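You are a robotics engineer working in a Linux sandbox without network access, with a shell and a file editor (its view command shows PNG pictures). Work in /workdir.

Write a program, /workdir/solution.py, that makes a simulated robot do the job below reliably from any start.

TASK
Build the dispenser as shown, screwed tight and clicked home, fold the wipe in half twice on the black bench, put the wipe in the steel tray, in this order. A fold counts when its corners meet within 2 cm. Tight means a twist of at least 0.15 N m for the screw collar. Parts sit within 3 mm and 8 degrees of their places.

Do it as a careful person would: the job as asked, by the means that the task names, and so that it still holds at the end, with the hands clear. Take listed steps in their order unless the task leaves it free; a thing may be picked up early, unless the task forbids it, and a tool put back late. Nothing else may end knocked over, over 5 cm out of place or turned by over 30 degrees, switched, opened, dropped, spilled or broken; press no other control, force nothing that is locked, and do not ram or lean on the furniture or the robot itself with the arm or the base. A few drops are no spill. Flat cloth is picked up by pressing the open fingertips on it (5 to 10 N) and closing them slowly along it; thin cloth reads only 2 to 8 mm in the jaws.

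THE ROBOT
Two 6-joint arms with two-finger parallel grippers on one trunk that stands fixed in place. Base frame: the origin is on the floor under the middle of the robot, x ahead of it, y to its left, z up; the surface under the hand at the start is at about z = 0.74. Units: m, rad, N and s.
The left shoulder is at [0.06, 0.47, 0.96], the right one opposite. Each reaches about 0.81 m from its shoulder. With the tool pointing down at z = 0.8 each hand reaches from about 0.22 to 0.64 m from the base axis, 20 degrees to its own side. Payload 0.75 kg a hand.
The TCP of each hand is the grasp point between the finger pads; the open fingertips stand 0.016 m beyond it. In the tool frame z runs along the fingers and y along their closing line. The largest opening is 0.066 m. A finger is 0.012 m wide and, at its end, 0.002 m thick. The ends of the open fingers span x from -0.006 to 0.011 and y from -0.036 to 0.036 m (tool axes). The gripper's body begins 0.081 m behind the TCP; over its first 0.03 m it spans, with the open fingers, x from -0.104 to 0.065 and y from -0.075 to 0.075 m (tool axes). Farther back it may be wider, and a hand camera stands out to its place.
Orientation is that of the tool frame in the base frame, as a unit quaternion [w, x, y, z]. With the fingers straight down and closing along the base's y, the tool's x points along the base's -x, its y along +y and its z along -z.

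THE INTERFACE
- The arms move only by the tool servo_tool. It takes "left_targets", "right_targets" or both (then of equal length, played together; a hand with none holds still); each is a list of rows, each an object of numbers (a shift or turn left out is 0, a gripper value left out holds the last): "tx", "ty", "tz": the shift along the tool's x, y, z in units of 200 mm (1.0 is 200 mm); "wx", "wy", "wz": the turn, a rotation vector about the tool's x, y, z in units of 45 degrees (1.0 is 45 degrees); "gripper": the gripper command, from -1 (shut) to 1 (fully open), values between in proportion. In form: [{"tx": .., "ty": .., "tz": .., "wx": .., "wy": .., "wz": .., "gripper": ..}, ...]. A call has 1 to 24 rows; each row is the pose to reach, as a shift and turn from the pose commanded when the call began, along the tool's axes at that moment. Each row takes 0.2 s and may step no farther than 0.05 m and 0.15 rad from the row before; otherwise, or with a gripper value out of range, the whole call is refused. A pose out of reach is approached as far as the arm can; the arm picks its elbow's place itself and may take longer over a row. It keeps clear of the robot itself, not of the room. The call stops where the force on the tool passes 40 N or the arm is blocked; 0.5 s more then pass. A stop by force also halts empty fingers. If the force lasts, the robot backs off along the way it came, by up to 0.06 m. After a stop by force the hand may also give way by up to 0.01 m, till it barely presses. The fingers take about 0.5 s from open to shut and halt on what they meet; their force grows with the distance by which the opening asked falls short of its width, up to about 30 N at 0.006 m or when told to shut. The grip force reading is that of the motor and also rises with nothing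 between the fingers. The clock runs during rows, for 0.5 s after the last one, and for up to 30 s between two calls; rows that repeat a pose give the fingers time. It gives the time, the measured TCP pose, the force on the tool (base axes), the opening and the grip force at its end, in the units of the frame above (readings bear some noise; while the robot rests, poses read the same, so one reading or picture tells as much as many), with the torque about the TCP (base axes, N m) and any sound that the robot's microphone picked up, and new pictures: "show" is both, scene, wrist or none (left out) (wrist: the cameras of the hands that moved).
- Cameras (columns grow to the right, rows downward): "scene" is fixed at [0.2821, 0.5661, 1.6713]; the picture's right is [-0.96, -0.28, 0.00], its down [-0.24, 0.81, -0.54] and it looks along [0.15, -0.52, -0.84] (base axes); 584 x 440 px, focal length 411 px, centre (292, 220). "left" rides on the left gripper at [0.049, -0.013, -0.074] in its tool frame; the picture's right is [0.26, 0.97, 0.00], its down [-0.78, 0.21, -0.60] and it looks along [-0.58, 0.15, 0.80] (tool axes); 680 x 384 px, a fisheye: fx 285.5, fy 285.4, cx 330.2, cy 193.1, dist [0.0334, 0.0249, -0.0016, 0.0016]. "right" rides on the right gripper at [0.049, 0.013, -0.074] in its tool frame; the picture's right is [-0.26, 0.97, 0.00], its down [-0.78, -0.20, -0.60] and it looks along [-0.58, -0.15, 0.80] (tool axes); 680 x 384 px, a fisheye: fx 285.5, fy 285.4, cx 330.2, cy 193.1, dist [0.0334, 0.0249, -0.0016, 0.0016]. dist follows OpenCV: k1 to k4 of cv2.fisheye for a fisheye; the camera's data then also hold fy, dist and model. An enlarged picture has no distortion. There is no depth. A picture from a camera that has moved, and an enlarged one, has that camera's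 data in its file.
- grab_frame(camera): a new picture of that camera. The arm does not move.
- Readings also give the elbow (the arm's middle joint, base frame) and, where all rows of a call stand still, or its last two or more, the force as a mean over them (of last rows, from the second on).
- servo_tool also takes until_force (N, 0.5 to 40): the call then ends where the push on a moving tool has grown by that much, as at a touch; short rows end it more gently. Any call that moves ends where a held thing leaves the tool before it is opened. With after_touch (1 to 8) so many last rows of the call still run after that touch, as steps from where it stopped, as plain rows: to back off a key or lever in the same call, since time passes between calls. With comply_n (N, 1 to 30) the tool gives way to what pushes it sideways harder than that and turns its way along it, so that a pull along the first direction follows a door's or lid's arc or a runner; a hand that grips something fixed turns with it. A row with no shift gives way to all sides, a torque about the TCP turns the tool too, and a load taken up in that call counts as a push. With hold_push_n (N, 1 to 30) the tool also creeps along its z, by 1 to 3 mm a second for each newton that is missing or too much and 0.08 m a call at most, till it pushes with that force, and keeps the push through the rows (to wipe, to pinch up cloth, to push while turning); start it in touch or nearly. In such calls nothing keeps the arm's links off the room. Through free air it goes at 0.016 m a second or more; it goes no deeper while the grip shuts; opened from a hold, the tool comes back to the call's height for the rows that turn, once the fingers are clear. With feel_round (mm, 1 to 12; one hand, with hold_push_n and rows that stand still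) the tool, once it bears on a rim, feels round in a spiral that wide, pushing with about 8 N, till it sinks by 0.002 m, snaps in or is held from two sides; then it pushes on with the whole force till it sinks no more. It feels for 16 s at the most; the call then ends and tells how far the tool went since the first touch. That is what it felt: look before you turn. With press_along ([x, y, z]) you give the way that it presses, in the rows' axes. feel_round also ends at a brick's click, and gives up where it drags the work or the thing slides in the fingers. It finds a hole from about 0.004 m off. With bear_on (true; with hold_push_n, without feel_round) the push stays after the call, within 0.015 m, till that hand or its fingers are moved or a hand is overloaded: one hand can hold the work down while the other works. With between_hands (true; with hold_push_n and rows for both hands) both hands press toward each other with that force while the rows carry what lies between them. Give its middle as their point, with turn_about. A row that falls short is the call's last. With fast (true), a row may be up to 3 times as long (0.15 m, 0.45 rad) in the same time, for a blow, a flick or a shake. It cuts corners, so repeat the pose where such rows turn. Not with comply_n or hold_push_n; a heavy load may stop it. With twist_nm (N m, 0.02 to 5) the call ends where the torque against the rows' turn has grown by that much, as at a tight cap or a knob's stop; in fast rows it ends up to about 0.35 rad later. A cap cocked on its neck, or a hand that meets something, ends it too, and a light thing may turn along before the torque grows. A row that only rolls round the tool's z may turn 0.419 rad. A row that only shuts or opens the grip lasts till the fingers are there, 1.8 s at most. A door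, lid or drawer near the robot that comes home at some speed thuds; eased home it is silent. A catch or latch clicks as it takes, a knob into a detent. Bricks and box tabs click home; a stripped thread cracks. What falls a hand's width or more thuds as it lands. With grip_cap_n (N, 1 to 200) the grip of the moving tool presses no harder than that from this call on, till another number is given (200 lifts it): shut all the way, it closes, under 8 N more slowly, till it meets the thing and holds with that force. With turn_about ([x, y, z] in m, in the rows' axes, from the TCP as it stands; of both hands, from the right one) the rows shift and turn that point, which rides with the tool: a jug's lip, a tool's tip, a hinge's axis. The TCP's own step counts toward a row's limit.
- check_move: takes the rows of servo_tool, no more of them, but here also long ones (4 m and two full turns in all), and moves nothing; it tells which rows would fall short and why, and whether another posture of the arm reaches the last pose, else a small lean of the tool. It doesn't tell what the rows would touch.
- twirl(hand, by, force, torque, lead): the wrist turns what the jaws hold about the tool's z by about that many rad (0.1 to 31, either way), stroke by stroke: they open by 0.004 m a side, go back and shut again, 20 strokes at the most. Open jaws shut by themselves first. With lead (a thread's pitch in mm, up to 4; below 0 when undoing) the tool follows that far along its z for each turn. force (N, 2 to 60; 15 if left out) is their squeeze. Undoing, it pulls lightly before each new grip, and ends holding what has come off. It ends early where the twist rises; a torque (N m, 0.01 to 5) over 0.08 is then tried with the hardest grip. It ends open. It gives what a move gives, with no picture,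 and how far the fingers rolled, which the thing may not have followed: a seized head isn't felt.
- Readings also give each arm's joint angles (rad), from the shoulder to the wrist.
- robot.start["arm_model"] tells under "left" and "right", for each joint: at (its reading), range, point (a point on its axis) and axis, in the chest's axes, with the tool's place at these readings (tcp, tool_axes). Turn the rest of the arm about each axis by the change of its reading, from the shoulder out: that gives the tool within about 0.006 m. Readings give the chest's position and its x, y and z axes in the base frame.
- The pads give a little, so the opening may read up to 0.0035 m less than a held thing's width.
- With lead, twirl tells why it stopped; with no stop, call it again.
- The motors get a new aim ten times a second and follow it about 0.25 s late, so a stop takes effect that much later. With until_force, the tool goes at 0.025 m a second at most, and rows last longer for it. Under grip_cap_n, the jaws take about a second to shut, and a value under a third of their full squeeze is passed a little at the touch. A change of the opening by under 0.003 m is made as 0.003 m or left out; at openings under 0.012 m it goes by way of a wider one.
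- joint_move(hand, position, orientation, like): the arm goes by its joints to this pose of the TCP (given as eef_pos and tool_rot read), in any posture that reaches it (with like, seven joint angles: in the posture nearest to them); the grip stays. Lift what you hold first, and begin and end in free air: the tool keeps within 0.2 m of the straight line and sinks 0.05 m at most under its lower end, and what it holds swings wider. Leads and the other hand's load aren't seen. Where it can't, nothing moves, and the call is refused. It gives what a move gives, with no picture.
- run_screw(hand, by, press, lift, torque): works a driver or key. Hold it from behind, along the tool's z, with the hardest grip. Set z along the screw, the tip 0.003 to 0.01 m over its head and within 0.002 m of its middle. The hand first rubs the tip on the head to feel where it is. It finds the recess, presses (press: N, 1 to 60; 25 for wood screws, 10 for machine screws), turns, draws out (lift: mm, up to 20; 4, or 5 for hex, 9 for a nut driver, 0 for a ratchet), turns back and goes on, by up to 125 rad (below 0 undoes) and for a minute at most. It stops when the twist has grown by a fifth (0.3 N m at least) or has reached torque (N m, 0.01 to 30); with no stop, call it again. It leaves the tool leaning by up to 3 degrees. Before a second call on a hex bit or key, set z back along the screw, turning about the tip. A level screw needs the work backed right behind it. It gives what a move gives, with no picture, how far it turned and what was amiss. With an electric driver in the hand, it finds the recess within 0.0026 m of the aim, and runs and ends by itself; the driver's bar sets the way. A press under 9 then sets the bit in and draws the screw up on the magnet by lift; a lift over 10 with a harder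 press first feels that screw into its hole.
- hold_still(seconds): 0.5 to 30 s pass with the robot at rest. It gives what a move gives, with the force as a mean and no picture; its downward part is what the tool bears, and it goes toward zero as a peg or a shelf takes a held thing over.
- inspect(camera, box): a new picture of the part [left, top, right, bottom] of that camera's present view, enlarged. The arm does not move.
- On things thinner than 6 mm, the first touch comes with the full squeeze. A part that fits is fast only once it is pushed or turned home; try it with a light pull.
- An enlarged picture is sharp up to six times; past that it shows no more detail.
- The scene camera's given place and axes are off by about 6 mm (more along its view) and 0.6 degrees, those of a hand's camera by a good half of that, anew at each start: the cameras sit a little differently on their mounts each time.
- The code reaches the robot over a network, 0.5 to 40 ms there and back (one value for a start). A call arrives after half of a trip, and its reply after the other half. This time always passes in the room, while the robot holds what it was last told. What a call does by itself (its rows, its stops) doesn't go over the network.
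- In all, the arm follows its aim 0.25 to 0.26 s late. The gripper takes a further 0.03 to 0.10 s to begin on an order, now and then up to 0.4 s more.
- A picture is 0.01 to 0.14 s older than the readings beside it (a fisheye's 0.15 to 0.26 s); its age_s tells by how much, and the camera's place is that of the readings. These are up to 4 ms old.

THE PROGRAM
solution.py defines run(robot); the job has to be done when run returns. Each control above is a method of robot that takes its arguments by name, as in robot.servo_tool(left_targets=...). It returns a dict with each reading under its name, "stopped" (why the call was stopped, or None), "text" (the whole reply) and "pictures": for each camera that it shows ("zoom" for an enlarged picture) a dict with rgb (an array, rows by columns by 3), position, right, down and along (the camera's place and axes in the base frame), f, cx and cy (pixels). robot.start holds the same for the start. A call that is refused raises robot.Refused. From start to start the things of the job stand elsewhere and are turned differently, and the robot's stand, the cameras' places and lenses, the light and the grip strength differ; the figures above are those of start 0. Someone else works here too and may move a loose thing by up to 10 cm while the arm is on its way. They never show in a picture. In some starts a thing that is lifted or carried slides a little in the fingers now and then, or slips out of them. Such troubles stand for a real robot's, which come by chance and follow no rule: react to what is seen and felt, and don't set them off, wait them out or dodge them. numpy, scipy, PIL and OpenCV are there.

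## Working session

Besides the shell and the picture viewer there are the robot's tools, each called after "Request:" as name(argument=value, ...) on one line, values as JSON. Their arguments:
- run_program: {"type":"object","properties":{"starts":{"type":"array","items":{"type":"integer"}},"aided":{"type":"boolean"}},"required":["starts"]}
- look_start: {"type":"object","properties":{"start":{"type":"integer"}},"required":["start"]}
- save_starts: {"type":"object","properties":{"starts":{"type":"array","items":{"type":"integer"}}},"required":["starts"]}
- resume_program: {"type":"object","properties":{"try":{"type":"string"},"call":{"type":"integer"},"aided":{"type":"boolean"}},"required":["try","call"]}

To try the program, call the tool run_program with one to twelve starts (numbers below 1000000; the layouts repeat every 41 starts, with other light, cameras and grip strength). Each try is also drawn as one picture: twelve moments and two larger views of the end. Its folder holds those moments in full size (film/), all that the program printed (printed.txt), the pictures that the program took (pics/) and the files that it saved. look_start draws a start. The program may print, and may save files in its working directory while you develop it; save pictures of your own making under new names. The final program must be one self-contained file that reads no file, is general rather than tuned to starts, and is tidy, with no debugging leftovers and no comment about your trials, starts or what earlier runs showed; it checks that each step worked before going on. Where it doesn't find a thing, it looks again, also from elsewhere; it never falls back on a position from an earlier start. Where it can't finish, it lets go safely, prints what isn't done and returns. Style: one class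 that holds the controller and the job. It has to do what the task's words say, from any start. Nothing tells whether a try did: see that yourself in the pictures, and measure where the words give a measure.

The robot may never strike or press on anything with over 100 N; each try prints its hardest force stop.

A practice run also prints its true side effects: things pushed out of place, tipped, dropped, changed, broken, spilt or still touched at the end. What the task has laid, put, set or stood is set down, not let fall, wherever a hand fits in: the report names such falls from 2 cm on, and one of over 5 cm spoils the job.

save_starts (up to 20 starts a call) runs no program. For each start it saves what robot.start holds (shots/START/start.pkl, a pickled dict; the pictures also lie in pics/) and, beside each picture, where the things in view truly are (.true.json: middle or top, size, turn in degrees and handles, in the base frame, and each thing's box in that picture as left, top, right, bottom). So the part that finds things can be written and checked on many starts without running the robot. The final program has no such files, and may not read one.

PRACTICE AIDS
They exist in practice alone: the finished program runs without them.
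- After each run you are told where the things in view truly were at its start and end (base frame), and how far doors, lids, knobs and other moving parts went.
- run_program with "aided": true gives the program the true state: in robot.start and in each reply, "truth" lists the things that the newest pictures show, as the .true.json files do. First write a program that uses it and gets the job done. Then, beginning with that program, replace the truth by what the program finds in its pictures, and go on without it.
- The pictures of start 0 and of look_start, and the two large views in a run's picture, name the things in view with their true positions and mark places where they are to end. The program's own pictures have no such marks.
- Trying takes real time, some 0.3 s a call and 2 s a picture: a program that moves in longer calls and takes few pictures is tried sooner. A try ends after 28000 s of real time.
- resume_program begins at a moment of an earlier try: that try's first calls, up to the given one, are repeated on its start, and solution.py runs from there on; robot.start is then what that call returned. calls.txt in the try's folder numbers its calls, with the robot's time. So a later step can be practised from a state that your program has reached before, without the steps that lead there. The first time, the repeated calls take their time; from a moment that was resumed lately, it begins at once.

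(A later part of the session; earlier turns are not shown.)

```bash
cd /workdir && sed -n 238,297p src/70_wipe.py
```

```text
            after = outline + unit(outline[sources[0]] - outline[targets[0]]) * haul
            after[sources] += 0.43 * (after[targets] - after[sources])
            room, bound = self.spare_room(after), min(limit, best.cost)
            if room > 0.008:
                plan = self.plan_routes(outline, after, sources, targets, SECOND_FOLD, bound)
                after[sources] = after[targets] + unit(after[sources] - after[targets]) * SIDE / 2
                result = after[sorted(targets) + end[::-1]]
                cost = plan.cost + 0.02 / room
                cost += self.plan_laying(result, bound - cost).cost
                if cost < bound:
                    best = Record(cost=cost, work=self.fold_again, routes=plan.routes[::1 if sources == end else -1], result=result)
        return best

    def rate_sites(self):
        """Note the places that have room for the halved wipe, and what the second fold costs at and round each."""
        outlines = [apply(pose((x, y, BENCH), turn(Z * yaw)), HALVED)
                    for x, y, yaw in np.mgrid[0.22:0.62:0.02, -0.28:0.2:0.02, -np.pi:np.pi:np.pi / 12].reshape(3, -1).T]
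        outlines.sort(key=lambda outline: norm(outline.mean(0)[:2] - [0.45, 0]))
        sites = [Record(outline=outline, room=room) for outline in outlines if (room := self.spare_room(outline)) > 0.015][:900]
        costs = np.array([self.plan_second_fold(site.outline, 60).cost for site in sites])
        ends = np.array([site.outline[:2].ravel() for site in sites])
        for site, cost, end in zip(sites, costs, ends):
            site.cost = cost + 40 / (1 + np.sum(costs[norm(ends - end) < 0.065] < np.inf))
        self.sites = sorted(sites, key=lambda site: site.cost)

    def plan_slide(self, outline, limit):
        """How one hand can slide the halved wipe to a place where it can be folded again."""
        best, start, options = Record(cost=np.inf), self.halved_pose(outline), []
        for site in takewhile(lambda site: site.cost + SLIDING < limit, self.sites):
            change = offset(start, self.halved_pose(site.outline), HALVED.mean(0))
            options.append((site.cost + 0.04 / site.room + SLIDING + 40 * norm(change[:3]) + 12 * abs(change[5]), change, site))
        for cost, change, site in sorted(options, key=lambda option: option[0])[:12]:
            shares = np.linspace(0, 1, int(max(norm(change[:3]) / 0.04, abs(change[5]) / 0.3)) + 2)
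            poses = [shifted(turned(start, change[3:] * share, outline.mean(0)), change[:3] * share) for share in shares]
            if cost > min(limit, best.cost) or any(self.spare_room(apply(T, HALVED)) < 0.004 for T in poses[1:]):
                continue
            ahead = change[:3] @ start[:3, :3]
            spot = HALVED.mean(0) + ahead / (norm(ahead) + 0.1 * abs(change[5]) + 0.001) * [0.03, 0.08, 0]
            for arm, yaw in product(self.arms, np.arange(-4, 5) * np.pi / 2 + azimuth(start[:, 0])):
                total, stances = cost + 2 * np.sin(yaw - azimuth(start[:, 0])) ** 2, []
                for T, share in zip(poses, shares):
                    if total < min(limit, best.cost):
                        stances.append(self.pressing(arm, T, [spot], yaw + change[5] * share))
                        total += stances[-1].cost
                if total < min(limit, best.cost):
                    best = Record(cost=total, work=self.slide, routes=stances, result=site.outline)
        return best

    def plan_first_fold(self, outline, limit):
        """How to lift the open wipe by one side, lay half of it down and bring that side back onto the other."""
        best = Record(cost=np.inf)
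        for site, i in product(self.sites, range(4)):
            way, bound = 1 if outline[i - 1, 1] > outline[i, 1] else -1, min(limit, best.cost) - 0.04 / site.room
            if abs(wrap(azimuth(site.outline[1] - site.outline[0]) - azimuth(outline[i] - outline[i - 1]))) < 1.3:
                plan = self.plan_routes(outline, site.outline, [(i - 1) % 4, i][::way], [0, 1][::way], FIRST_FOLD,
                                        bound - min(site.cost, self.sites[0].cost + SLIDING))
                cost = plan.cost + min(site.cost, self.plan_slide(site.outline, min(site.cost, bound - plan.cost)).cost)
                if cost < bound:
                    best = Record(cost=cost + 0.04 / site.room, work=self.fold_once, routes=plan.routes, result=site.outline)
        return best
```

```bash
cd /workdir && cat src/20_arm.py
```

```text
    # ------------------------------------------------------------------ kinematics

    def describe_arm(self, name):
        """Geometry, friction estimate and calibration of one arm."""
        start = self.robot.start
        model = start['arm_model'][name]
        used = [0, 1, 3, 4, 5, 6]
        at = np.array(model['at'])[used]
        axes = np.array(model['axis'])[used]
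        _, shoulder, elbow, _, wrist, _ = np.array(model['point'])[used]
        upper, fore, hand = elbow - shoulder, wrist - elbow, np.array(model['tcp']) - wrist
        arm = Record(
            name=name, shoulder=shoulder + start['chest position'], lengths=norm([upper, fore, hand]),
            crook=np.arctan2(upper[:2] @ unit((wrist - shoulder)[:2]), upper[2]) - at[1],
            signs=np.sign([axes[0, 2], 1, 1, axes[3] @ fore, 1, axes[5] @ hand]),
            limits=np.array(model['range'])[used],
            sag=np.array([0, -0.009, -0.004, 0, 0, 0]),                     # middle of each joint's dead band
            play=np.array([0.0065, 0.012, 0.009, 0.003, 0.0025, 0.0055]),   # half of its width
            unsure=False,                                                   # the robot has changed its own aim
            errors=np.zeros(len(ARM_ERRORS)), held=None, rested=True,
            balance=self.white_balance(start['pictures'][name]['rgb']))
        self.note_readings(arm, start)
        arm.command = arm.q + arm.sag
        arm.mount = inverse(self.forward(arm, arm.q)) @ self.given_pose(start['pictures'][name])
        arm.lens = self.make_view(arm, start['pictures'][name])
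        return arm

    @staticmethod
    def forward(arm, q):
        """Tool pose at these joint angles."""
        upper, fore, hand = arm.lengths
        a, b = q[1] + arm.crook, q[1] + q[2]
        waist = turn(Z * q[0])
        R = waist @ turn(Y * b) @ turn(Z * q[3]) @ turn(Y * q[4]) @ turn(Z * q[5])
        wrist = waist @ [upper * np.sin(a) + fore * np.sin(b), 0, upper * np.cos(a) + fore * np.cos(b)]
        return pose(arm.shoulder + wrist + hand * R[:, 2], R)

    @staticmethod
    def backward(arm, T):
        """Joint angles (elbow up, wrist bent down) for tool poses; the arm is stretched if they are too far."""
        upper, fore, hand = arm.lengths
        wrist = T[..., :3, 3] - hand * T[..., :3, 2] - arm.shoulder
        reach = np.minimum(norm(wrist), upper + fore - 1e-6)
        waist, zenith = azimuth(wrist), np.arctan2(norm(wrist[..., :2]), wrist[..., 2])
        a = zenith - np.arccos((upper ** 2 + reach ** 2 - fore ** 2) / (2 * upper * reach))
        b = zenith + np.arccos((fore ** 2 + reach ** 2 - upper ** 2) / (2 * fore * reach))
        c, s = np.cos(waist), np.sin(waist)
        axes = [[c * np.cos(b), s * np.cos(b), -np.sin(b)], [-s, c, 0 * b], [c * np.sin(b), s * np.sin(b), np.cos(b)]]
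        W = np.einsum('ij...,...jk->ik...', axes, T[..., :3, :3])
        return np.array([waist, a - arm.crook, b - a + arm.crook, np.arctan2(W[1, 2], W[0, 2]),
                         np.arccos(np.clip(W[2, 2], -1, 1)), np.arctan2(W[2, 1], -W[2, 0])]).T

    def tool(self, arm, q=None, errors=None):
        """Where the tool truly is at these (or the present) joint readings."""
        q = arm.q if q is None else q
        errors = arm.errors if errors is None else errors
        return shifted(self.forward(arm, q + errors[:6]), errors[6:9])

    def joints(self, arm, T):
        """The joint readings at which the tool truly has this pose."""
        return self.backward(arm, shifted(T, -arm.errors[6:9])) - arm.errors[:6]

    def strain(self, arm, T):
        """How awkward poses are for the arm: 0 is easy, 1 or more is not to be used."""
        q = self.joints(arm, T)
        bend = q[..., 2] - arm.crook
        room = np.minimum(q - arm.limits[:, 0], arm.limits[:, 1] - q)[..., [0, 1, 3, 4, 5]].min(-1)
        return np.max([(0.85 - bend) / 0.4, (bend - 2.2) / 0.35, (0.7 - q[..., 4]) / 0.52, (0.4 - room) / 0.33], 0, initial=0)

    # ------------------------------------------------------------------ motion

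    def note_readings(self, arm, reply):
        w, x, y, z = reply[arm.name + '_tool_rot']
        arm.q = self.backward(arm, pose(reply[arm.name + '_eef_pos'], Rotation.from_quat([x, y, z, w]).as_matrix()))
        arm.posture = list(reply[arm.name + '_joint angles'])
        arm.width = reply[arm.name + '_grip_width']
        arm.force = np.array(reply.get(arm.name + '_mean force', reply[arm.name + '_contact_force']))
        arm.torque = np.array(reply[arm.name + '_ft_torque'])

    def call(self, control, **arguments):
        """Use one of the robot's controls and note what it reads afterwards."""
        reply = getattr(self.robot, control)(**arguments)
        self.sounds += str(reply.get('heard') or '')
        for arm in self.arms:
            self.note_readings(arm, reply)
        return reply

    def drive(self, moves, free=True, relax=False, steady=False, **options):
        """Play joint paths of equal length, given as (arm, joint rows, openings or None).

        Each joint is aimed past its target by its dead band; with steady, the way of the whole path counts for
        that. In free air what is left over teaches the band. With relax the aim ends in the middle of the band,
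        where the joint doesn't creep.
        """
        plans, pushes = [], []
        for arm, path, openings in moves:
            way = np.vstack([arm.q, path])
            index, span = np.arange(1, len(way)), len(way) if steady else 2
            ahead = way[np.minimum(index + span, len(path))] - way[np.maximum(index - span - 1, 0)]
            push = np.clip(ahead / 0.0015, -1, 1) ** 3
            aims = way[1:] + arm.sag + arm.play * push
            plans.append((arm, np.vstack([aims, aims[-1], way[-1] + arm.sag]) if relax else aims, openings))
            pushes.append(push[-1])
        reply = self.play(plans, **options)
        for (arm, path, _), push in zip(moves, pushes):
            if free and not arm.unsure:
                miss = np.clip(path[-1] - arm.q, -0.015, 0.015) * (np.abs(push) > 0.9)
                arm.sag += miss * [0.4, 0.4, 0.4, 0.3, 0.2, 0.3]
                arm.play = np.clip(arm.play + 0.08 * miss * push, 0.001, 0.02)
        return reply

    def play(self, plans, **options):
        """Send the motors these aims, given as (arm, joint rows, openings or None); steps that are too long are split."""
        arms, aims, done = [arm for arm, _, _ in plans], np.stack([aims for _, aims, _ in plans], axis=1), 0
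        while done < len(aims):
            origins, rows = [inverse(self.forward(arm, arm.command)) for arm in arms], np.zeros((len(arms), 6))
            targets = {arm.name + '_targets': [] for arm in arms}
            for _ in range(24):
                commands, before = np.array([arm.command for arm in arms]), rows
                for share in 0.5 ** np.arange(12):
                    between = commands + share * (aims[done] - commands)
                    rows = np.array([offset(pose(), origin @ self.forward(arm, q)) for arm, origin, q in zip(arms, origins, between)])
                    if np.all(norm((rows - before).reshape(-1, 2, 3)) < (0.0495, 0.148)):
                        break
                for (arm, _, openings), arm.command, row in zip(plans, between, rows / np.repeat([0.2, np.pi / 4], 3)):
                    grip = {} if openings is None else {'gripper': self.grip_value(np.take(openings, done, mode='clip'))}
                    targets[arm.name + '_targets'].append(dict(zip(ROW_KEYS, row.tolist()), **grip))
                done += share == 1
                if done == len(aims):
                    break
            reply = self.call('servo_tool', **targets, **options)
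            for arm in arms:
                arm.rested = False
                if reply['stopped'] or 'out of reach' in reply['text']:
                    arm.command, arm.unsure = arm.q + arm.sag, True
            if reply['stopped']:
                break
        for arm in arms:
            self.check_grip(arm, reply)
        return reply

    @staticmethod
    def grip_value(opening):
        return float(np.clip(2 * opening / OPENING - 1, -1, 1))

    def anchor(self, arm):
        """In free air, give the motors an aim that is known again."""
        if arm.unsure:
            aim = arm.q + arm.sag
            T = self.forward(arm, aim)
            x, y, z, w = Rotation.from_matrix(T[:3, :3]).as_quat().tolist()
            self.call('joint_move', hand=arm.name, position=T[:3, 3].tolist(), orientation=[w, x, y, z], like=arm.posture)
            self.note('anchor', aim - arm.sag - arm.q)  # dev
            arm.command, arm.unsure, arm.rested = aim, False, False

    def line(self, arm, goal, start=None, speed=0.034, rows=None):
        """Joint rows along the straight line to a pose, easing off at the end; speed is the longest step."""
        start = self.tool(arm) if start is None else start
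        first, last = self.joints(arm, start), self.joints(arm, goal)

        def between(s):
            return pose(start[:3, 3] + s * (goal - start)[:3, 3], self.tool(arm, first + s * (last - first))[:3, :3])

        shares = np.linspace(0, 1, 13)
        poses = [between(s) for s in shares]
        effort = np.cumsum([0] + [max(norm((b - a)[:3, 3]) / speed, angle_between(a, b) / 0.105, 1e-6)
                                  for a, b in zip(poses, poses[1:])])
        steps = self.eased(rows or effort[-1]) * effort[-1]
        return np.array([self.joints(arm, between(s)) for s in np.interp(steps, effort, shares)])

    @staticmethod
    def eased(length):
        """Fractions of a way that is so many full steps long, with short first and last steps."""
        steps = np.r_[0.6, np.ones(max(0, int(np.ceil(length - 1.4)))), 0.6, 0.2]
        return np.cumsum(steps) / steps.sum()

    def move(self, arm, goal, opening=None, speed=0.034, **options):
        return self.drive([(arm, self.line(arm, goal, speed=speed), opening)], **options)

    def nudge(self, arm, point, shift):
        """Shift a point of the tool a little by three joints alone; friction keeps the others just where they are."""
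        here, joints = self.tool(arm), np.eye(6)[[1, 3, 4]]
        effect = np.array([offset(here, self.tool(arm, arm.q + 1e-3 * joint), point)[:3] for joint in joints]) * 1e3
        change = np.linalg.solve(effect @ effect.T + 4e-4 * np.eye(3), effect @ shift) @ joints
        shares = np.linspace(0, 1, int(norm(shift) / 0.003) + 2)[1:]
        return self.drive([(arm, arm.q + np.outer(shares, change), None)], free=False, relax=True, steady=True)

    @staticmethod
    def slant(arm, point):
        """The way that a point goes, for each unit of depth, when the shoulder alone lowers it."""
        lever = point - arm.shoulder
        return heading(azimuth(lever)) * lever[2] / norm(lever[:2]) - Z

    def settle(self, arm, goal, point, tolerance):
        """Bring a point of the tool, which is near its place, right there."""
        slant = self.slant(arm, apply(goal, point))
        for _ in range(7):
            miss = offset(self.tool(arm), goal, point)[:3]
            aside = miss + slant * miss[2]
            self.note('settle', aside[:2], miss[2] * 1000)  # dev
            if norm(aside) < tolerance and abs(miss[2]) < 0.0018:
                break
            if norm(aside) < 0.0035:
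                self.nudge(arm, point, miss if abs(miss[2]) > 0.0012 else aside)
            else:
                self.move(arm, goal, speed=0.015, relax=True)

    def jaws(self, arm, opening, **options):
        """Open or shut the jaws where the hand stands."""
        rows = [{'gripper': self.grip_value(opening)}] * 2
        return self.call('servo_tool', **{arm.name + '_targets': rows}, **options)

    def loading(self, arm, point, force=0.0, twist=0.0):
        """How far to aim each joint ahead for a point of the tool to bear straight down and to twist clockwise."""
        here = self.tool(arm)
        effect = np.array([offset(here, self.tool(arm, arm.q - nudge), point) for nudge in 1e-4 * np.eye(6)]) * 1e4
        return (force * effect[:, 2] + twist * effect[:, 5]) / STIFFNESS

    def press(self, arm, point, force, twist=0.0):
        """Load what the tool touches or holds."""
        shares = np.r_[np.linspace(0, 1, int(force / 3) + 2)[1:], 1]
        path = arm.q + np.outer(shares, self.loading(arm, point, force, twist))
        return self.drive([(arm, path, None)], free=False, steady=True)

    def ease(self, arm):
        """Let the arm stand without pushing."""
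        return self.drive([(arm, [arm.q], None)], free=False)
```

```bash
cd /workdir && cat src/60_build.py
```

```text
    # ------------------------------------------------------------------ close looks

    def hiders(self, arm, name, tool):
        """What may hide a thing from the hand at this pose; the parts on which it is stacked don't."""
        middle = apply(self.places[name].pose, self.places[name].form.middle)
        gaps = {other: middle - apply(place.pose, place.form.middle) for other, place in self.places.items()}
        below = [other for other, gap in gaps.items() if norm(gap[:2]) < 0.012 and gap[2] > 0 and other != 'nest']
        return self.others(name, *below) + ([(arm.held.form, tool @ arm.held.pose)] if arm.held else [])

    def sight(self, arm, name, reach=0.012):
        """Take an enlarged look at a thing; gives its pose as seen from here, or None if it isn't at its place."""
        place = self.places[name]
        view = self.look(arm, apply(place.pose, place.form.corners))
        others = self.hiders(arm, name, self.tool(arm))
        start = self.search(view, place.form, [place.pose], reach, others)
        spread = np.minimum(np.hypot(place.spread, [0, 0, 0.001, 0.003, 0.003, 0]), [0.01] * 3 + [0.1] * 3)
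        fit = self.fit([view], place.form, place.pose, spread, start, others=others)
        self.trace('sight ' + name, view, place.form, fit, place.pose, others)  # dev
        if fit.support < 0.45:
            return None
        seen = inverse(view.pose) @ fit.pose
        if norm(offset(place.pose, fit.pose, place.form.middle)[:3]) > 0.004:
            place = self.renew_place(name, fit.pose)
        self.note_sighting(view, place, fit.pose, 0.1 * fit.firmness, 0.1 * fit.pull)
        self.recalibrate([view], (6, 3))
        return view.pose @ seen

    def renew_place(self, name, T=None):
        """A thing has been stirred or moved, so that earlier sightings no longer tell where it is."""
        place = self.places[name]
        T = place.pose if T is None else T
        return self.set_place(name, shifted(T, Z * (place.guess - T)[2, 3]), place.form, place.spread)

    def viewpoint(self, arm, name, poses):
        """The tool pose from which most of a thing is seen from near by, past the fingers and what they hold."""
        place, cloud = self.places[name], self.obstacles()

        def merit(T):
            views = [self.imagine(arm, shifted(T, 0.004 * heading(side))) for side in (0, 2.1, 4.2)]
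            others = self.hiders(arm, name, T)
            count = min(len(self.edges(view, place.form, place.pose, others, count=40).points) for view in views)
            return (np.log(count + 1) - 3 * norm(apply(place.pose, place.form.middle) - T[:3, 3])
                    - 200 * max(0, 0.010 - self.clearance(arm, T, arm.width, cloud, arm.held))
                    - 10 * max(0, self.strain(arm, T) - 0.9))

        return max(poses, key=merit)

    def visit(self, arm, name, rotation):
        """Go and look at a thing, with the tool's axes as given."""
        place = self.places[name]
        top = apply(place.pose, place.form.middle)
        top[2] = apply(place.pose, place.form.corners)[:, 2].max()
        spots = [(x, y, z) for z in (0.045, 0.08, 0.12) for y in (-0.004, -0.035) for x in (0.002, 0.022)]
        if arm.width < OPENING - 0.004:
            self.jaws(arm, OPENING)
        self.travel(arm, self.viewpoint(arm, name, [pose(top - rotation @ spot, rotation) for spot in spots]))
        return self.sight(arm, name)

    def check_held(self, arm):
        """Measure how the part sits in the fingers; tells whether it could be made out."""
        held = arm.held
        view = self.look(arm, apply(self.tool(arm) @ held.pose, held.form.corners))
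        tool = self.tool(arm, view.q)
        guess, pivot = tool @ held.pose, apply(tool, PAD)
        best = Record(support=0.45, pose=None)
        for spin in (0, -0.1, 0.1, -0.2, 0.2, -0.3, 0.3) if held.form.sides > 1 else (0,):
            for tilt in (0, -0.2, 0.2, -0.4, 0.4):
                if best.support < 0.8:
                    spun = turned(guess, guess[:3, 2] * spin)
                    tries = [turned(spun, tool[:3, 1] * (tilt + more), pivot) for more in (0, -0.07, 0.07)]
                    start = self.search(view, held.form, tries, 0.01)
                    fit = self.fit([view], held.form, guess, (0.004, 0.002, 0.004, 0.05, 0.15, 0.1), start, tool[:3, :3])
                    best = max(best, fit, key=lambda each: each.support)
        self.trace('held ' + held.name, view, held.form, fit if best.pose is None else best, guess)  # dev
        if best.pose is not None:
            held.pose = inverse(tool) @ best.pose
        return best.pose is not None

    # ------------------------------------------------------------------ things gone astray

    def lose(self, name, reason, last=None):
        """Give up a thing's place and with it the present attempt."""
        place = self.places.pop(name, None)
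        self.missing[name] = place.pose[:3, 3] if last is None else last
        raise Mishap(f'the {name} {reason}')

    def check_grip(self, arm, reply):
        """End the attempt if the held part has left the fingers."""
        if arm.held and (arm.width < arm.held.span - 0.004 or 'left the tool' in str(reply['stopped'])):
            name, last = arm.held.name, self.tool(arm)[:3, 3]
            self.probe(name, 'slipped')  # dev
            self.let_go(arm, arm.held.opening)
            self.lose(name, 'slipped out of the fingers', last)

    def find(self, name):
        """Look for a thing round the spot where it was last, then over all that side of the bench."""
        arm, views = self.left, []
        if name in self.missing:
            way = (self.missing[name] - arm.shoulder)[:2]
            spot = arm.shoulder[:2] + unit(way) * np.clip(norm(way) - 0.02, 0.3, 0.54)
            lean = np.clip((norm(way) - 0.42) * 2.2, 0.1, 0.6)
            views = self.tour(arm, [(*spot + 0.05 * side * heading(azimuth(way) + np.pi / 2)[:2], 0.9,
                                     azimuth(way) + 0.8 * side, lean, azimuth(way)) for side in (-1, 0, 1)])
            if self.locate(name, views, (self.missing[name], 0.14)):
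                return
        if not self.locate(name, views + self.tour(arm, STATIONS['left']), PARTS_AREA):
            raise Mishap(f'the {name} is nowhere to be seen')

    def persist(self, step, *arguments, attempts=6):
        """Try a step till it works."""
        for attempt in range(1, attempts + 1):
            try:
                return step(*arguments)
            except Mishap as mishap:
                self.note('MISHAP', mishap)  # dev
                if attempt == attempts:
                    raise Unfinished(mishap) from None
                print(f'Trying again: {mishap}.')

    # ------------------------------------------------------------------ handling parts

    def rise(self, arm, height):
        self.move(arm, shifted(self.tool(arm), Z * height), speed=0.015, free=False)

    def lower(self, arm, goal, heights):
        """Sink through these heights over a pose; gives the height reached, or that at which the hand is held up."""
        for height in heights:
            self.move(arm, shifted(goal, Z * height), speed=0.006, free=False, steady=True)
            reached = offset(goal, self.tool(arm), PAD)[2]
            self.note('lower', height, offset(goal, self.tool(arm), PAD)[:3], arm.force[2])  # dev
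            if reached > height + 0.005:
                break
        return reached

    def pick(self, arm, name, plan):
        """Take a part off the bench by the planned grasp."""
        source, point = self.places[name].pose, plan.point
        self.note('plan', name, plan.cost, plan.pitch, self.joints(arm, plan.start), self.joints(arm, plan.end))  # dev
        seen = self.visit(arm, name, plan.start[:3, :3])
        if seen is None:
            self.lose(name, 'has been moved')
        shift = offset(source, seen, point)[:3]
        if norm(shift) > 0.007:
            raise Mishap(f'the {name} has been moved')
        goal = self.off_bench(shifted(turned(plan.start, swing(source[:3, 2], seen[:3, 2]), apply(source, point)), shift),
                              plan.opening)
        self.travel(arm, shifted(goal, Z * 0.028), plan.opening)
        if self.lower(arm, goal, (0.012, 0)) < 0.005:
            self.settle(arm, goal, PAD, 0.0018)
            self.jaws(arm, 0, grip_cap_n=200)
        self.note('gripped', arm.width, offset(goal, self.tool(arm), PAD))  # dev
        if abs(arm.width - plan.span) > 0.0035:
            self.let_go(arm, plan.opening)
            self.lose(name, 'was not between the fingers')
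        arm.held = Record(name=name, form=self.places.pop(name).form, pose=inverse(self.tool(arm)) @ seen,
                          span=plan.span, opening=plan.opening, source=goal)
        arm.held.pose[1, 3] -= apply(arm.held.pose, point)[1]
        self.rise(arm, 0.03 + STEPS[name].clear * (seen[2, 3] > BENCH + 0.06))

    def let_go(self, arm, opening):
        """Stop pushing, open the jaws and draw the hand clear."""
        arm.held = None
        self.ease(arm)
        self.jaws(arm, opening)
        self.rise(arm, 0.035)

    def free_spots(self, arm, name):
        """The two roomiest spots, within easy reach, on the part of the bench where the parts stood."""
        grid = np.mgrid[0.25:0.7:0.02, -0.1:0.7:0.02].reshape(2, -1).T
        grid = grid[(np.c_[grid, np.ones(len(grid))] @ self.ground.T).max(1) < -0.01]
        corners = np.array([self.places[f'corner {i}'].pose[:3, 3] for i in range(4)])
        cloud = np.vstack([self.obstacles(name), resample(corners, 0.02)[0]])
        room = np.minimum(cKDTree(cloud[:, :2]).query(grid)[0], 0.12)
        merit = room - 0.25 * np.abs(norm(grid - arm.shoulder[:2]) - 0.42)
        first = grid[merit.argmax()]
        second = grid[(merit - (norm(grid - first) < 0.08)).argmax()]
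        return [np.r_[first, BENCH], np.r_[second, BENCH]]

    def resting_poses(self, name, spot, yaws):
        """Poses in which a part lies on a spot of the bench, with room round it."""
        form, near = FORMS[name], cKDTree(self.obstacles(name)[:, :2])
        centred = shifted(form.rest, -apply(form.rest, form.middle) * [1, 1, 0])
        poses = [pose(spot, turn(Z * yaw)) @ centred @ pose(rotation=turn(Z * roll))
                 for yaw in yaws for roll in ((0, np.pi) if name == 'pump' else (0,))]
        return [T for T in poses if near.query(apply(T, form.skin)[:, :2])[0].min() > 0.02]

    def set_down(self, arm, goal):
        """Put the held part on the bench with the tool at about this pose."""
        held = arm.held
        self.travel(arm, shifted(goal, Z * 0.03))
        self.check_held(arm)
        goal = shifted(goal, Z * (BENCH - apply(goal @ held.pose, held.form.corners)[:, 2].min()))
        self.lower(arm, self.off_bench(goal, arm.width), (0.01, -0.001))
        part = self.tool(arm) @ held.pose
        self.let_go(arm, held.opening)
        yaw = azimuth(part[:, 2 if held.name == 'pump' else 0])
        self.set_place(held.name, pose([*part[:2, 3], BENCH], turn(Z * yaw)) @ held.form.rest)

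    def put_aside(self, arm):
        """Set the held part down where there is room."""
        held, cloud = arm.held, self.obstacles()
        poses = [target @ inverse(held.pose) for spot in self.free_spots(arm, held.name)
                 for target in self.resting_poses(held.name, spot, np.arange(12) * np.pi / 6)] + [held.source]
        self.set_down(arm, min(poses, key=lambda T: min(self.effort(arm, self.off_bench(T, held.opening), held.opening, cloud, 0.04), 50)
                               + norm((T - held.source)[:3, 3])))

    def shift_part(self, arm, name, limit):
        """Move a part to where it is easier to take, if the grasp then costs less than the limit; tells whether it has."""
        yaws = np.arange(12) * np.pi / 6
        stops = [self.resting_poses(name, spot, group) for spot in self.free_spots(arm, name)
                 for group in (yaws[:, None] if name == 'pump' else [yaws])]
        onward = [(plan.cost, targets) for targets in stops if targets and (plan := self.plan_fitting(arm, name, targets[0]))]
        limit = min([limit] + [cost + 0.6 for cost, _ in onward])
        targets = [target for cost, group in onward if cost < limit for target in group]
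        plans = [self.plan_transfer(arm, name, grip, self.places[name].pose, targets, 0.04, 0) for grip in GRIPS[name]]
        plan = min(filter(None, plans), key=lambda plan: plan.cost + 20 * norm(plan.point), default=None)
        if plan:
            self.pick(arm, name, plan)
            self.set_down(arm, plan.end)
        return plan is not None

    # ------------------------------------------------------------------ the dispenser

    def level(self, name):
        """Height of a part's origin when it has been put in its place."""
        if name == 'nest':
            return BENCH
        step = STEPS['pump' if name == 'stem' else name]
        return self.level(step.onto) + step.seat

    def seats(self, name):
        """The poses in which a part may end."""
        nest = self.places['nest'].pose
        turns = azimuth(nest[:, 0]) + np.linspace(0, 2 * np.pi, 4 if name == 'bottle' else 24, endpoint=False)
        return [pose([*nest[:2, 3], self.level(name)], turn(Z * angle)) for angle in turns]

    def plan_fitting(self, arm, name, source=None):
        source = self.places[name].pose if source is None else source
        return self.plan_transfer(arm, name, GRIPS[name][0], source, self.seats(name), STEPS[name].clear + 0.016, 1.5)

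    def awkward_parts(self, arm):
        """The parts that will be hard or impossible to get at when their turn has come, each with its cost."""
        present, costs = dict(self.places), {}
        for name in STEPS:
            plan = self.plan_fitting(arm, name)
            costs[name] = plan.cost if plan else np.inf
            self.set_place(name, self.seats(name)[0])
        self.places = present
        return {name: cost for name, cost in costs.items() if cost > AWKWARD}

    def lay_out(self):
        """Make sure of all the parts, and fetch forward those that the dispenser would stand in the way of."""
        for name in ('nest', *STEPS):
            if name not in self.places:
                self.find(name)
        for _ in STEPS:
            if not any(self.shift_part(self.left, name, cost - 2) for name, cost in self.awkward_parts(self.left).items()):
                break

    def tool_for(self, arm, rotation, origin, yaw=None):
        """The tool pose, with axes near these, that holds the part upright at this place."""
        part = rotation @ arm.held.pose[:3, :3]
        part = turn(swing(part[:, 2], Z)) @ part
        if yaw is not None:
            part = turn(Z * wrap(yaw - azimuth(part[:, 0]), np.pi / 2)) @ part
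        return pose(origin, part) @ inverse(arm.held.pose)

    def line_up(self, arm, rotation):
        """Look at the work and at the held part from close by; gives the tool pose that seats the part, or None."""
        name = arm.held.name
        step, place = STEPS[name], self.places[STEPS[name].onto]
        yaw = azimuth(place.pose[:, 0]) if name == 'bottle' else None
        above = self.tool_for(arm, rotation, place.pose[:3, 3] + Z * (step.seat + step.clear + 0.016), yaw)
        asides = [Z * 0] + [far * heading(side) for far in (0.018, 0.032, 0.05) for side in np.arange(8) * np.pi / 4]
        self.travel(arm, self.viewpoint(arm, step.onto, [shifted(above, aside) for aside in asides]))
        base = self.sight(arm, step.onto, 0.008)
        base = place.pose if base is None else base
        if not self.check_held(arm):
            return None
        top = apply(base, Z * place.form.corners[:, 2].max())
        return self.tool_for(arm, rotation, np.r_[top[:2], base[2, 3] + step.seat], yaw)

    def enter(self, arm, goal):
        """Ease the held part past the edge on which it may catch; tells whether it has got past."""
        step = STEPS[arm.held.name]
        nose = apply(arm.held.pose, Z * arm.held.form.corners[:, 2].min())
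        slant = self.slant(arm, apply(goal, nose) + Z * step.rim)
        ready = shifted(goal, Z * step.rim - slant * 0.004)
        self.move(arm, ready, speed=0.008, relax=True)
        self.settle(arm, ready, nose, step.play / 3)
        self.before = offset(ready, self.tool(arm), nose)[:3]  # dev
        for _ in range(3):
            depth = step.rim - offset(goal, self.tool(arm), nose)[2]
            if depth < 0.004:
                self.nudge(arm, nose, slant * max(0.0045 - depth, 0.003))
        depth = step.rim - offset(goal, self.tool(arm), nose)[2]
        self.after = offset(shifted(goal, Z * step.rim + slant * depth), self.tool(arm), nose)[:3], depth  # dev
        self.note('entered', depth * 1000, self.before + slant * self.before[2], self.after[0], arm.force[2])  # dev
        if depth > 0.0025 and step.floor:
            return self.check_held(arm) and (self.tool(arm) @ arm.held.pose)[2, 2] > np.cos(0.07)
        return depth > 0.0025

    def insert(self, arm, rotation):
        """Bring the held part down onto its seat, lifting it and lining it up anew if it catches."""
        name = arm.held.name
        step = STEPS[name]
        for attempt in range(14):
            goal = self.line_up(arm, turn(Z * 0.13 * np.sin(2 * attempt)) @ rotation)
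            if goal is None:
                break
            goal = shifted(goal, heading(2.4 * attempt) * 0.0005 * np.sqrt(max(0, attempt - 2)))
            above = shifted(goal, Z * (step.clear + 0.014))
            self.travel(arm, above)
            if self.enter(arm, goal) and self.lower(arm, goal, np.arange(-0.002, step.rim - 0.008, 0.015)[::-1]) < 0.0045:
                return goal
            self.probe(name, 'caught')  # dev
            self.move(arm, above, speed=0.008, free=False)
            self.stir()
        self.put_aside(arm)
        raise Mishap(f'the {name} would not go on')

    def stir(self):
        """The bottle is loose in the nest: after a touch, all that is built may stand a little differently."""
        for name in self.built:
            self.renew_place('stem' if name == 'pump' else name)

    def push_home(self, arm, name, goal):
        """Press a push fit till it snaps: first in the grip, then with the fingertips on its middle."""
        held, rotation = arm.held, goal[:3, :3]
        for force in (10, 17):
            if 'snap' not in self.sounds:
                self.press(arm, held.pose[:3, 3], force)
                self.note('press', force, offset(goal, self.tool(arm), PAD), arm.force)  # dev
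                self.probe(name, 'pressed')  # dev
        top = apply(self.tool(arm) @ held.pose, Z * STEPS[name].floor)
        self.let_go(arm, held.opening)
        if 'snap' not in self.sounds:
            self.jaws(arm, 0)
            touch = pose(top - rotation @ TIP, rotation)
            self.move(arm, shifted(touch, Z * 0.012), speed=0.01, relax=True)
            self.settle(arm, shifted(touch, Z * 0.012), TIP, 0.001)
            self.lower(arm, touch, (0.003, -0.003))
            for force in (18, 25, 31):
                if 'snap' not in self.sounds:
                    self.press(arm, TIP, force)
                    self.note('press top', force, offset(touch, self.tool(arm), TIP), arm.force)  # dev
                    self.probe(name, 'pressed')  # dev
            self.ease(arm)
            self.rise(arm, 0.03)

    def fit_part(self, name):
        """Put the next part in its place and see that it is there."""
        arm, step = self.left, STEPS[name]
        for needed in (step.onto, name):
            if needed not in self.places:
                self.find(needed)
        for last_chance in (False, True):
            plan = self.plan_fitting(arm, name)
            if last_chance or (plan and plan.cost < AWKWARD) or not self.shift_part(arm, name, plan.cost - 2 if plan else np.inf):
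                break
        if not plan:
            self.lose(name, "can't be reached where it is")
        self.pick(arm, name, plan)
        self.sounds = ''
        goal = self.insert(arm, plan.end[:3, :3])
        part = self.tool(arm) @ arm.held.pose
        if step.floor:
            self.push_home(arm, name, goal)
        else:
            self.let_go(arm, plan.opening)
        self.stir()
        height = self.level(name)
        self.set_place(name, pose([*part[:2, 3], height], turn(Z * azimuth(part[:, 0]))), spread=(1, 1, 0.004, 0.05, 0.05, 1))
        seen = self.visit(arm, name, self.easy_rotation(arm, part[:3, 3]))
        self.probe(name, 'done')  # dev
        if step.floor:
            if 'snap' not in self.sounds:
                raise Mishap(f'the {name} has not snapped home')
        elif seen is None:
            self.lose(name, 'has not stayed in its place')
        elif seen[2, 3] > height + 0.005 or seen[2, 2] < np.cos(0.13):
            raise Mishap(f'the {name} is not right down')
        part = self.places.pop(name).pose
        self.set_place('stem' if name == 'pump' else name, pose([*part[:2, 3], height], turn(Z * azimuth(part[:, 0]))),
                       spread=(1, 1, 0.002 if name == 'collar' else 0.0005, 0.006, 0.006, 1))
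        self.built.append(name)

    def easy_rotation(self, arm, point):
        """Tool axes that suit the arm over a point, with the wrist rolled about as it is now."""
        way = (point - arm.shoulder)[:2]
        return downward(azimuth(way) - np.clip(arm.q[5], -2.3, 2.3), np.clip((norm(way) - 0.42) * 2.4, -0.3, 0.6), azimuth(way))

    def plan_stroke(self, arm):
        """The longest stroke round the collar that the arm has room for: its first tool axes and its angle."""
        centre, cloud = self.places['collar'].pose[:3, 3] + Z * 0.0055, self.obstacles('collar', 'bottle')
        first, best = azimuth(centre - arm.shoulder) + 2.7, (0.0, None)
        for pitch in (0, 0.2, 0.35, 0.5, 0.65):
            rotations = [turn(Z * (first - 0.1 * i)) @ downward(0, pitch) for i in range(55)]
            poses = [pose(centre - R @ HUB, R) for R in rotations]
            usable = [max(self.strain(arm, T), self.strain(arm, shifted(T, Z * 0.03)) - 0.2) < 0.75
                      and self.clearance(arm, T, OPENING, cloud) > 0.004 for T in poses]
            for run, in ndimage.find_objects(ndimage.label(usable)[0]):
                angle = 0.1 * (run.stop - run.start - 1)
                if angle > 1.15 * best[0]:
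                    best = (angle, rotations[run.start])
        if best[0] < 0.3:
            raise Unfinished('the arm has no room to turn the collar')
        return best

    def stroke(self, arm, angle, rotation):
        """Turn the collar on with a light grip and, where it stops, tighten it; tells whether it is tight."""
        seen = self.visit(arm, 'collar', rotation)
        centre = (self.places['collar'].pose if seen is None else seen)[:3, 3] + Z * 0.0055
        goal = pose(centre - rotation @ HUB, rotation)
        self.travel(arm, shifted(goal, Z * 0.025))
        self.move(arm, goal, 0.056, speed=0.01, relax=True)
        self.settle(arm, goal, HUB, 0.001)
        self.jaws(arm, 0, grip_cap_n=12)
        if abs(arm.width - GRIPS['collar'][0][1]) > 0.004:
            self.let_go(arm, 0.056)
            raise Mishap('the collar was not between the fingers')
        start, load = self.tool(arm), self.loading(arm, HUB, force=3)
        angles = np.linspace(0, angle, int(angle / 0.1) + 2)[1:]
        path = [self.joints(arm, shifted(turned(goal, -Z * a, centre), -Z * LEAD * a)) + load for a in angles]
        reply = self.drive([(arm, path, None)], free=False, steady=rotation[2, 2] < -0.999, twist_nm=0.18)
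        done = wrap(-turn_vector(self.tool(arm)[:3, :3] @ start[:3, :3].T)[2] - 2.8) + 2.8
        self.note('turn', angle, rotation[2, 2], done, offset(goal, self.tool(arm), HUB)[:3], arm.force, arm.torque[2])  # dev
        self.probe('collar', 'turn')  # dev
        tight = False
        if reply['stopped']:
            self.jaws(arm, 0, grip_cap_n=200)
            for _ in range(10):
                if not tight:
                    self.press(arm, HUB, 3, twist=0.55)
                    self.note('tighten', offset(goal, self.tool(arm), HUB), arm.force, arm.torque[2])  # dev
                    tight = arm.torque[2] > 0.42
            self.probe('collar', 'tight')  # dev
        self.let_go(arm, 0.056)
        place = self.places['collar']
        place.guess[2, 3] = max(place.guess[2, 3] - LEAD * done, self.level('pump') + COLLAR_HOME)
        self.stir()
        return tight

    def screw_collar(self):
        """Screw the collar down stroke by stroke, and see that it is tight only once it is right down."""
        arm = self.left
        angle, rotation = self.plan_stroke(arm)
        if not any(self.stroke(arm, angle, rotation) for _ in range(int(16 / angle) + 2)):
            raise Mishap('the collar does not get tight')
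        seen = self.visit(arm, 'collar', self.easy_rotation(arm, self.places['collar'].pose[:3, 3]))
        self.probe('collar', 'screwed')  # dev
        if seen is None or seen[2, 3] > self.level('pump') + COLLAR_HOME + 0.0035:
            raise Mishap('the collar has jammed before it was down')

    def build_dispenser(self):
        self.persist(self.lay_out)
        for name in STEPS:
            self.persist(self.fit_part, name)
            if name == 'collar':
                self.persist(self.screw_collar, attempts=3)
            self.save(name)  # dev

    def note(self, *words): pass  # dev
    def trace(self, *words): pass  # dev
    def probe(self, *words): pass  # dev
```

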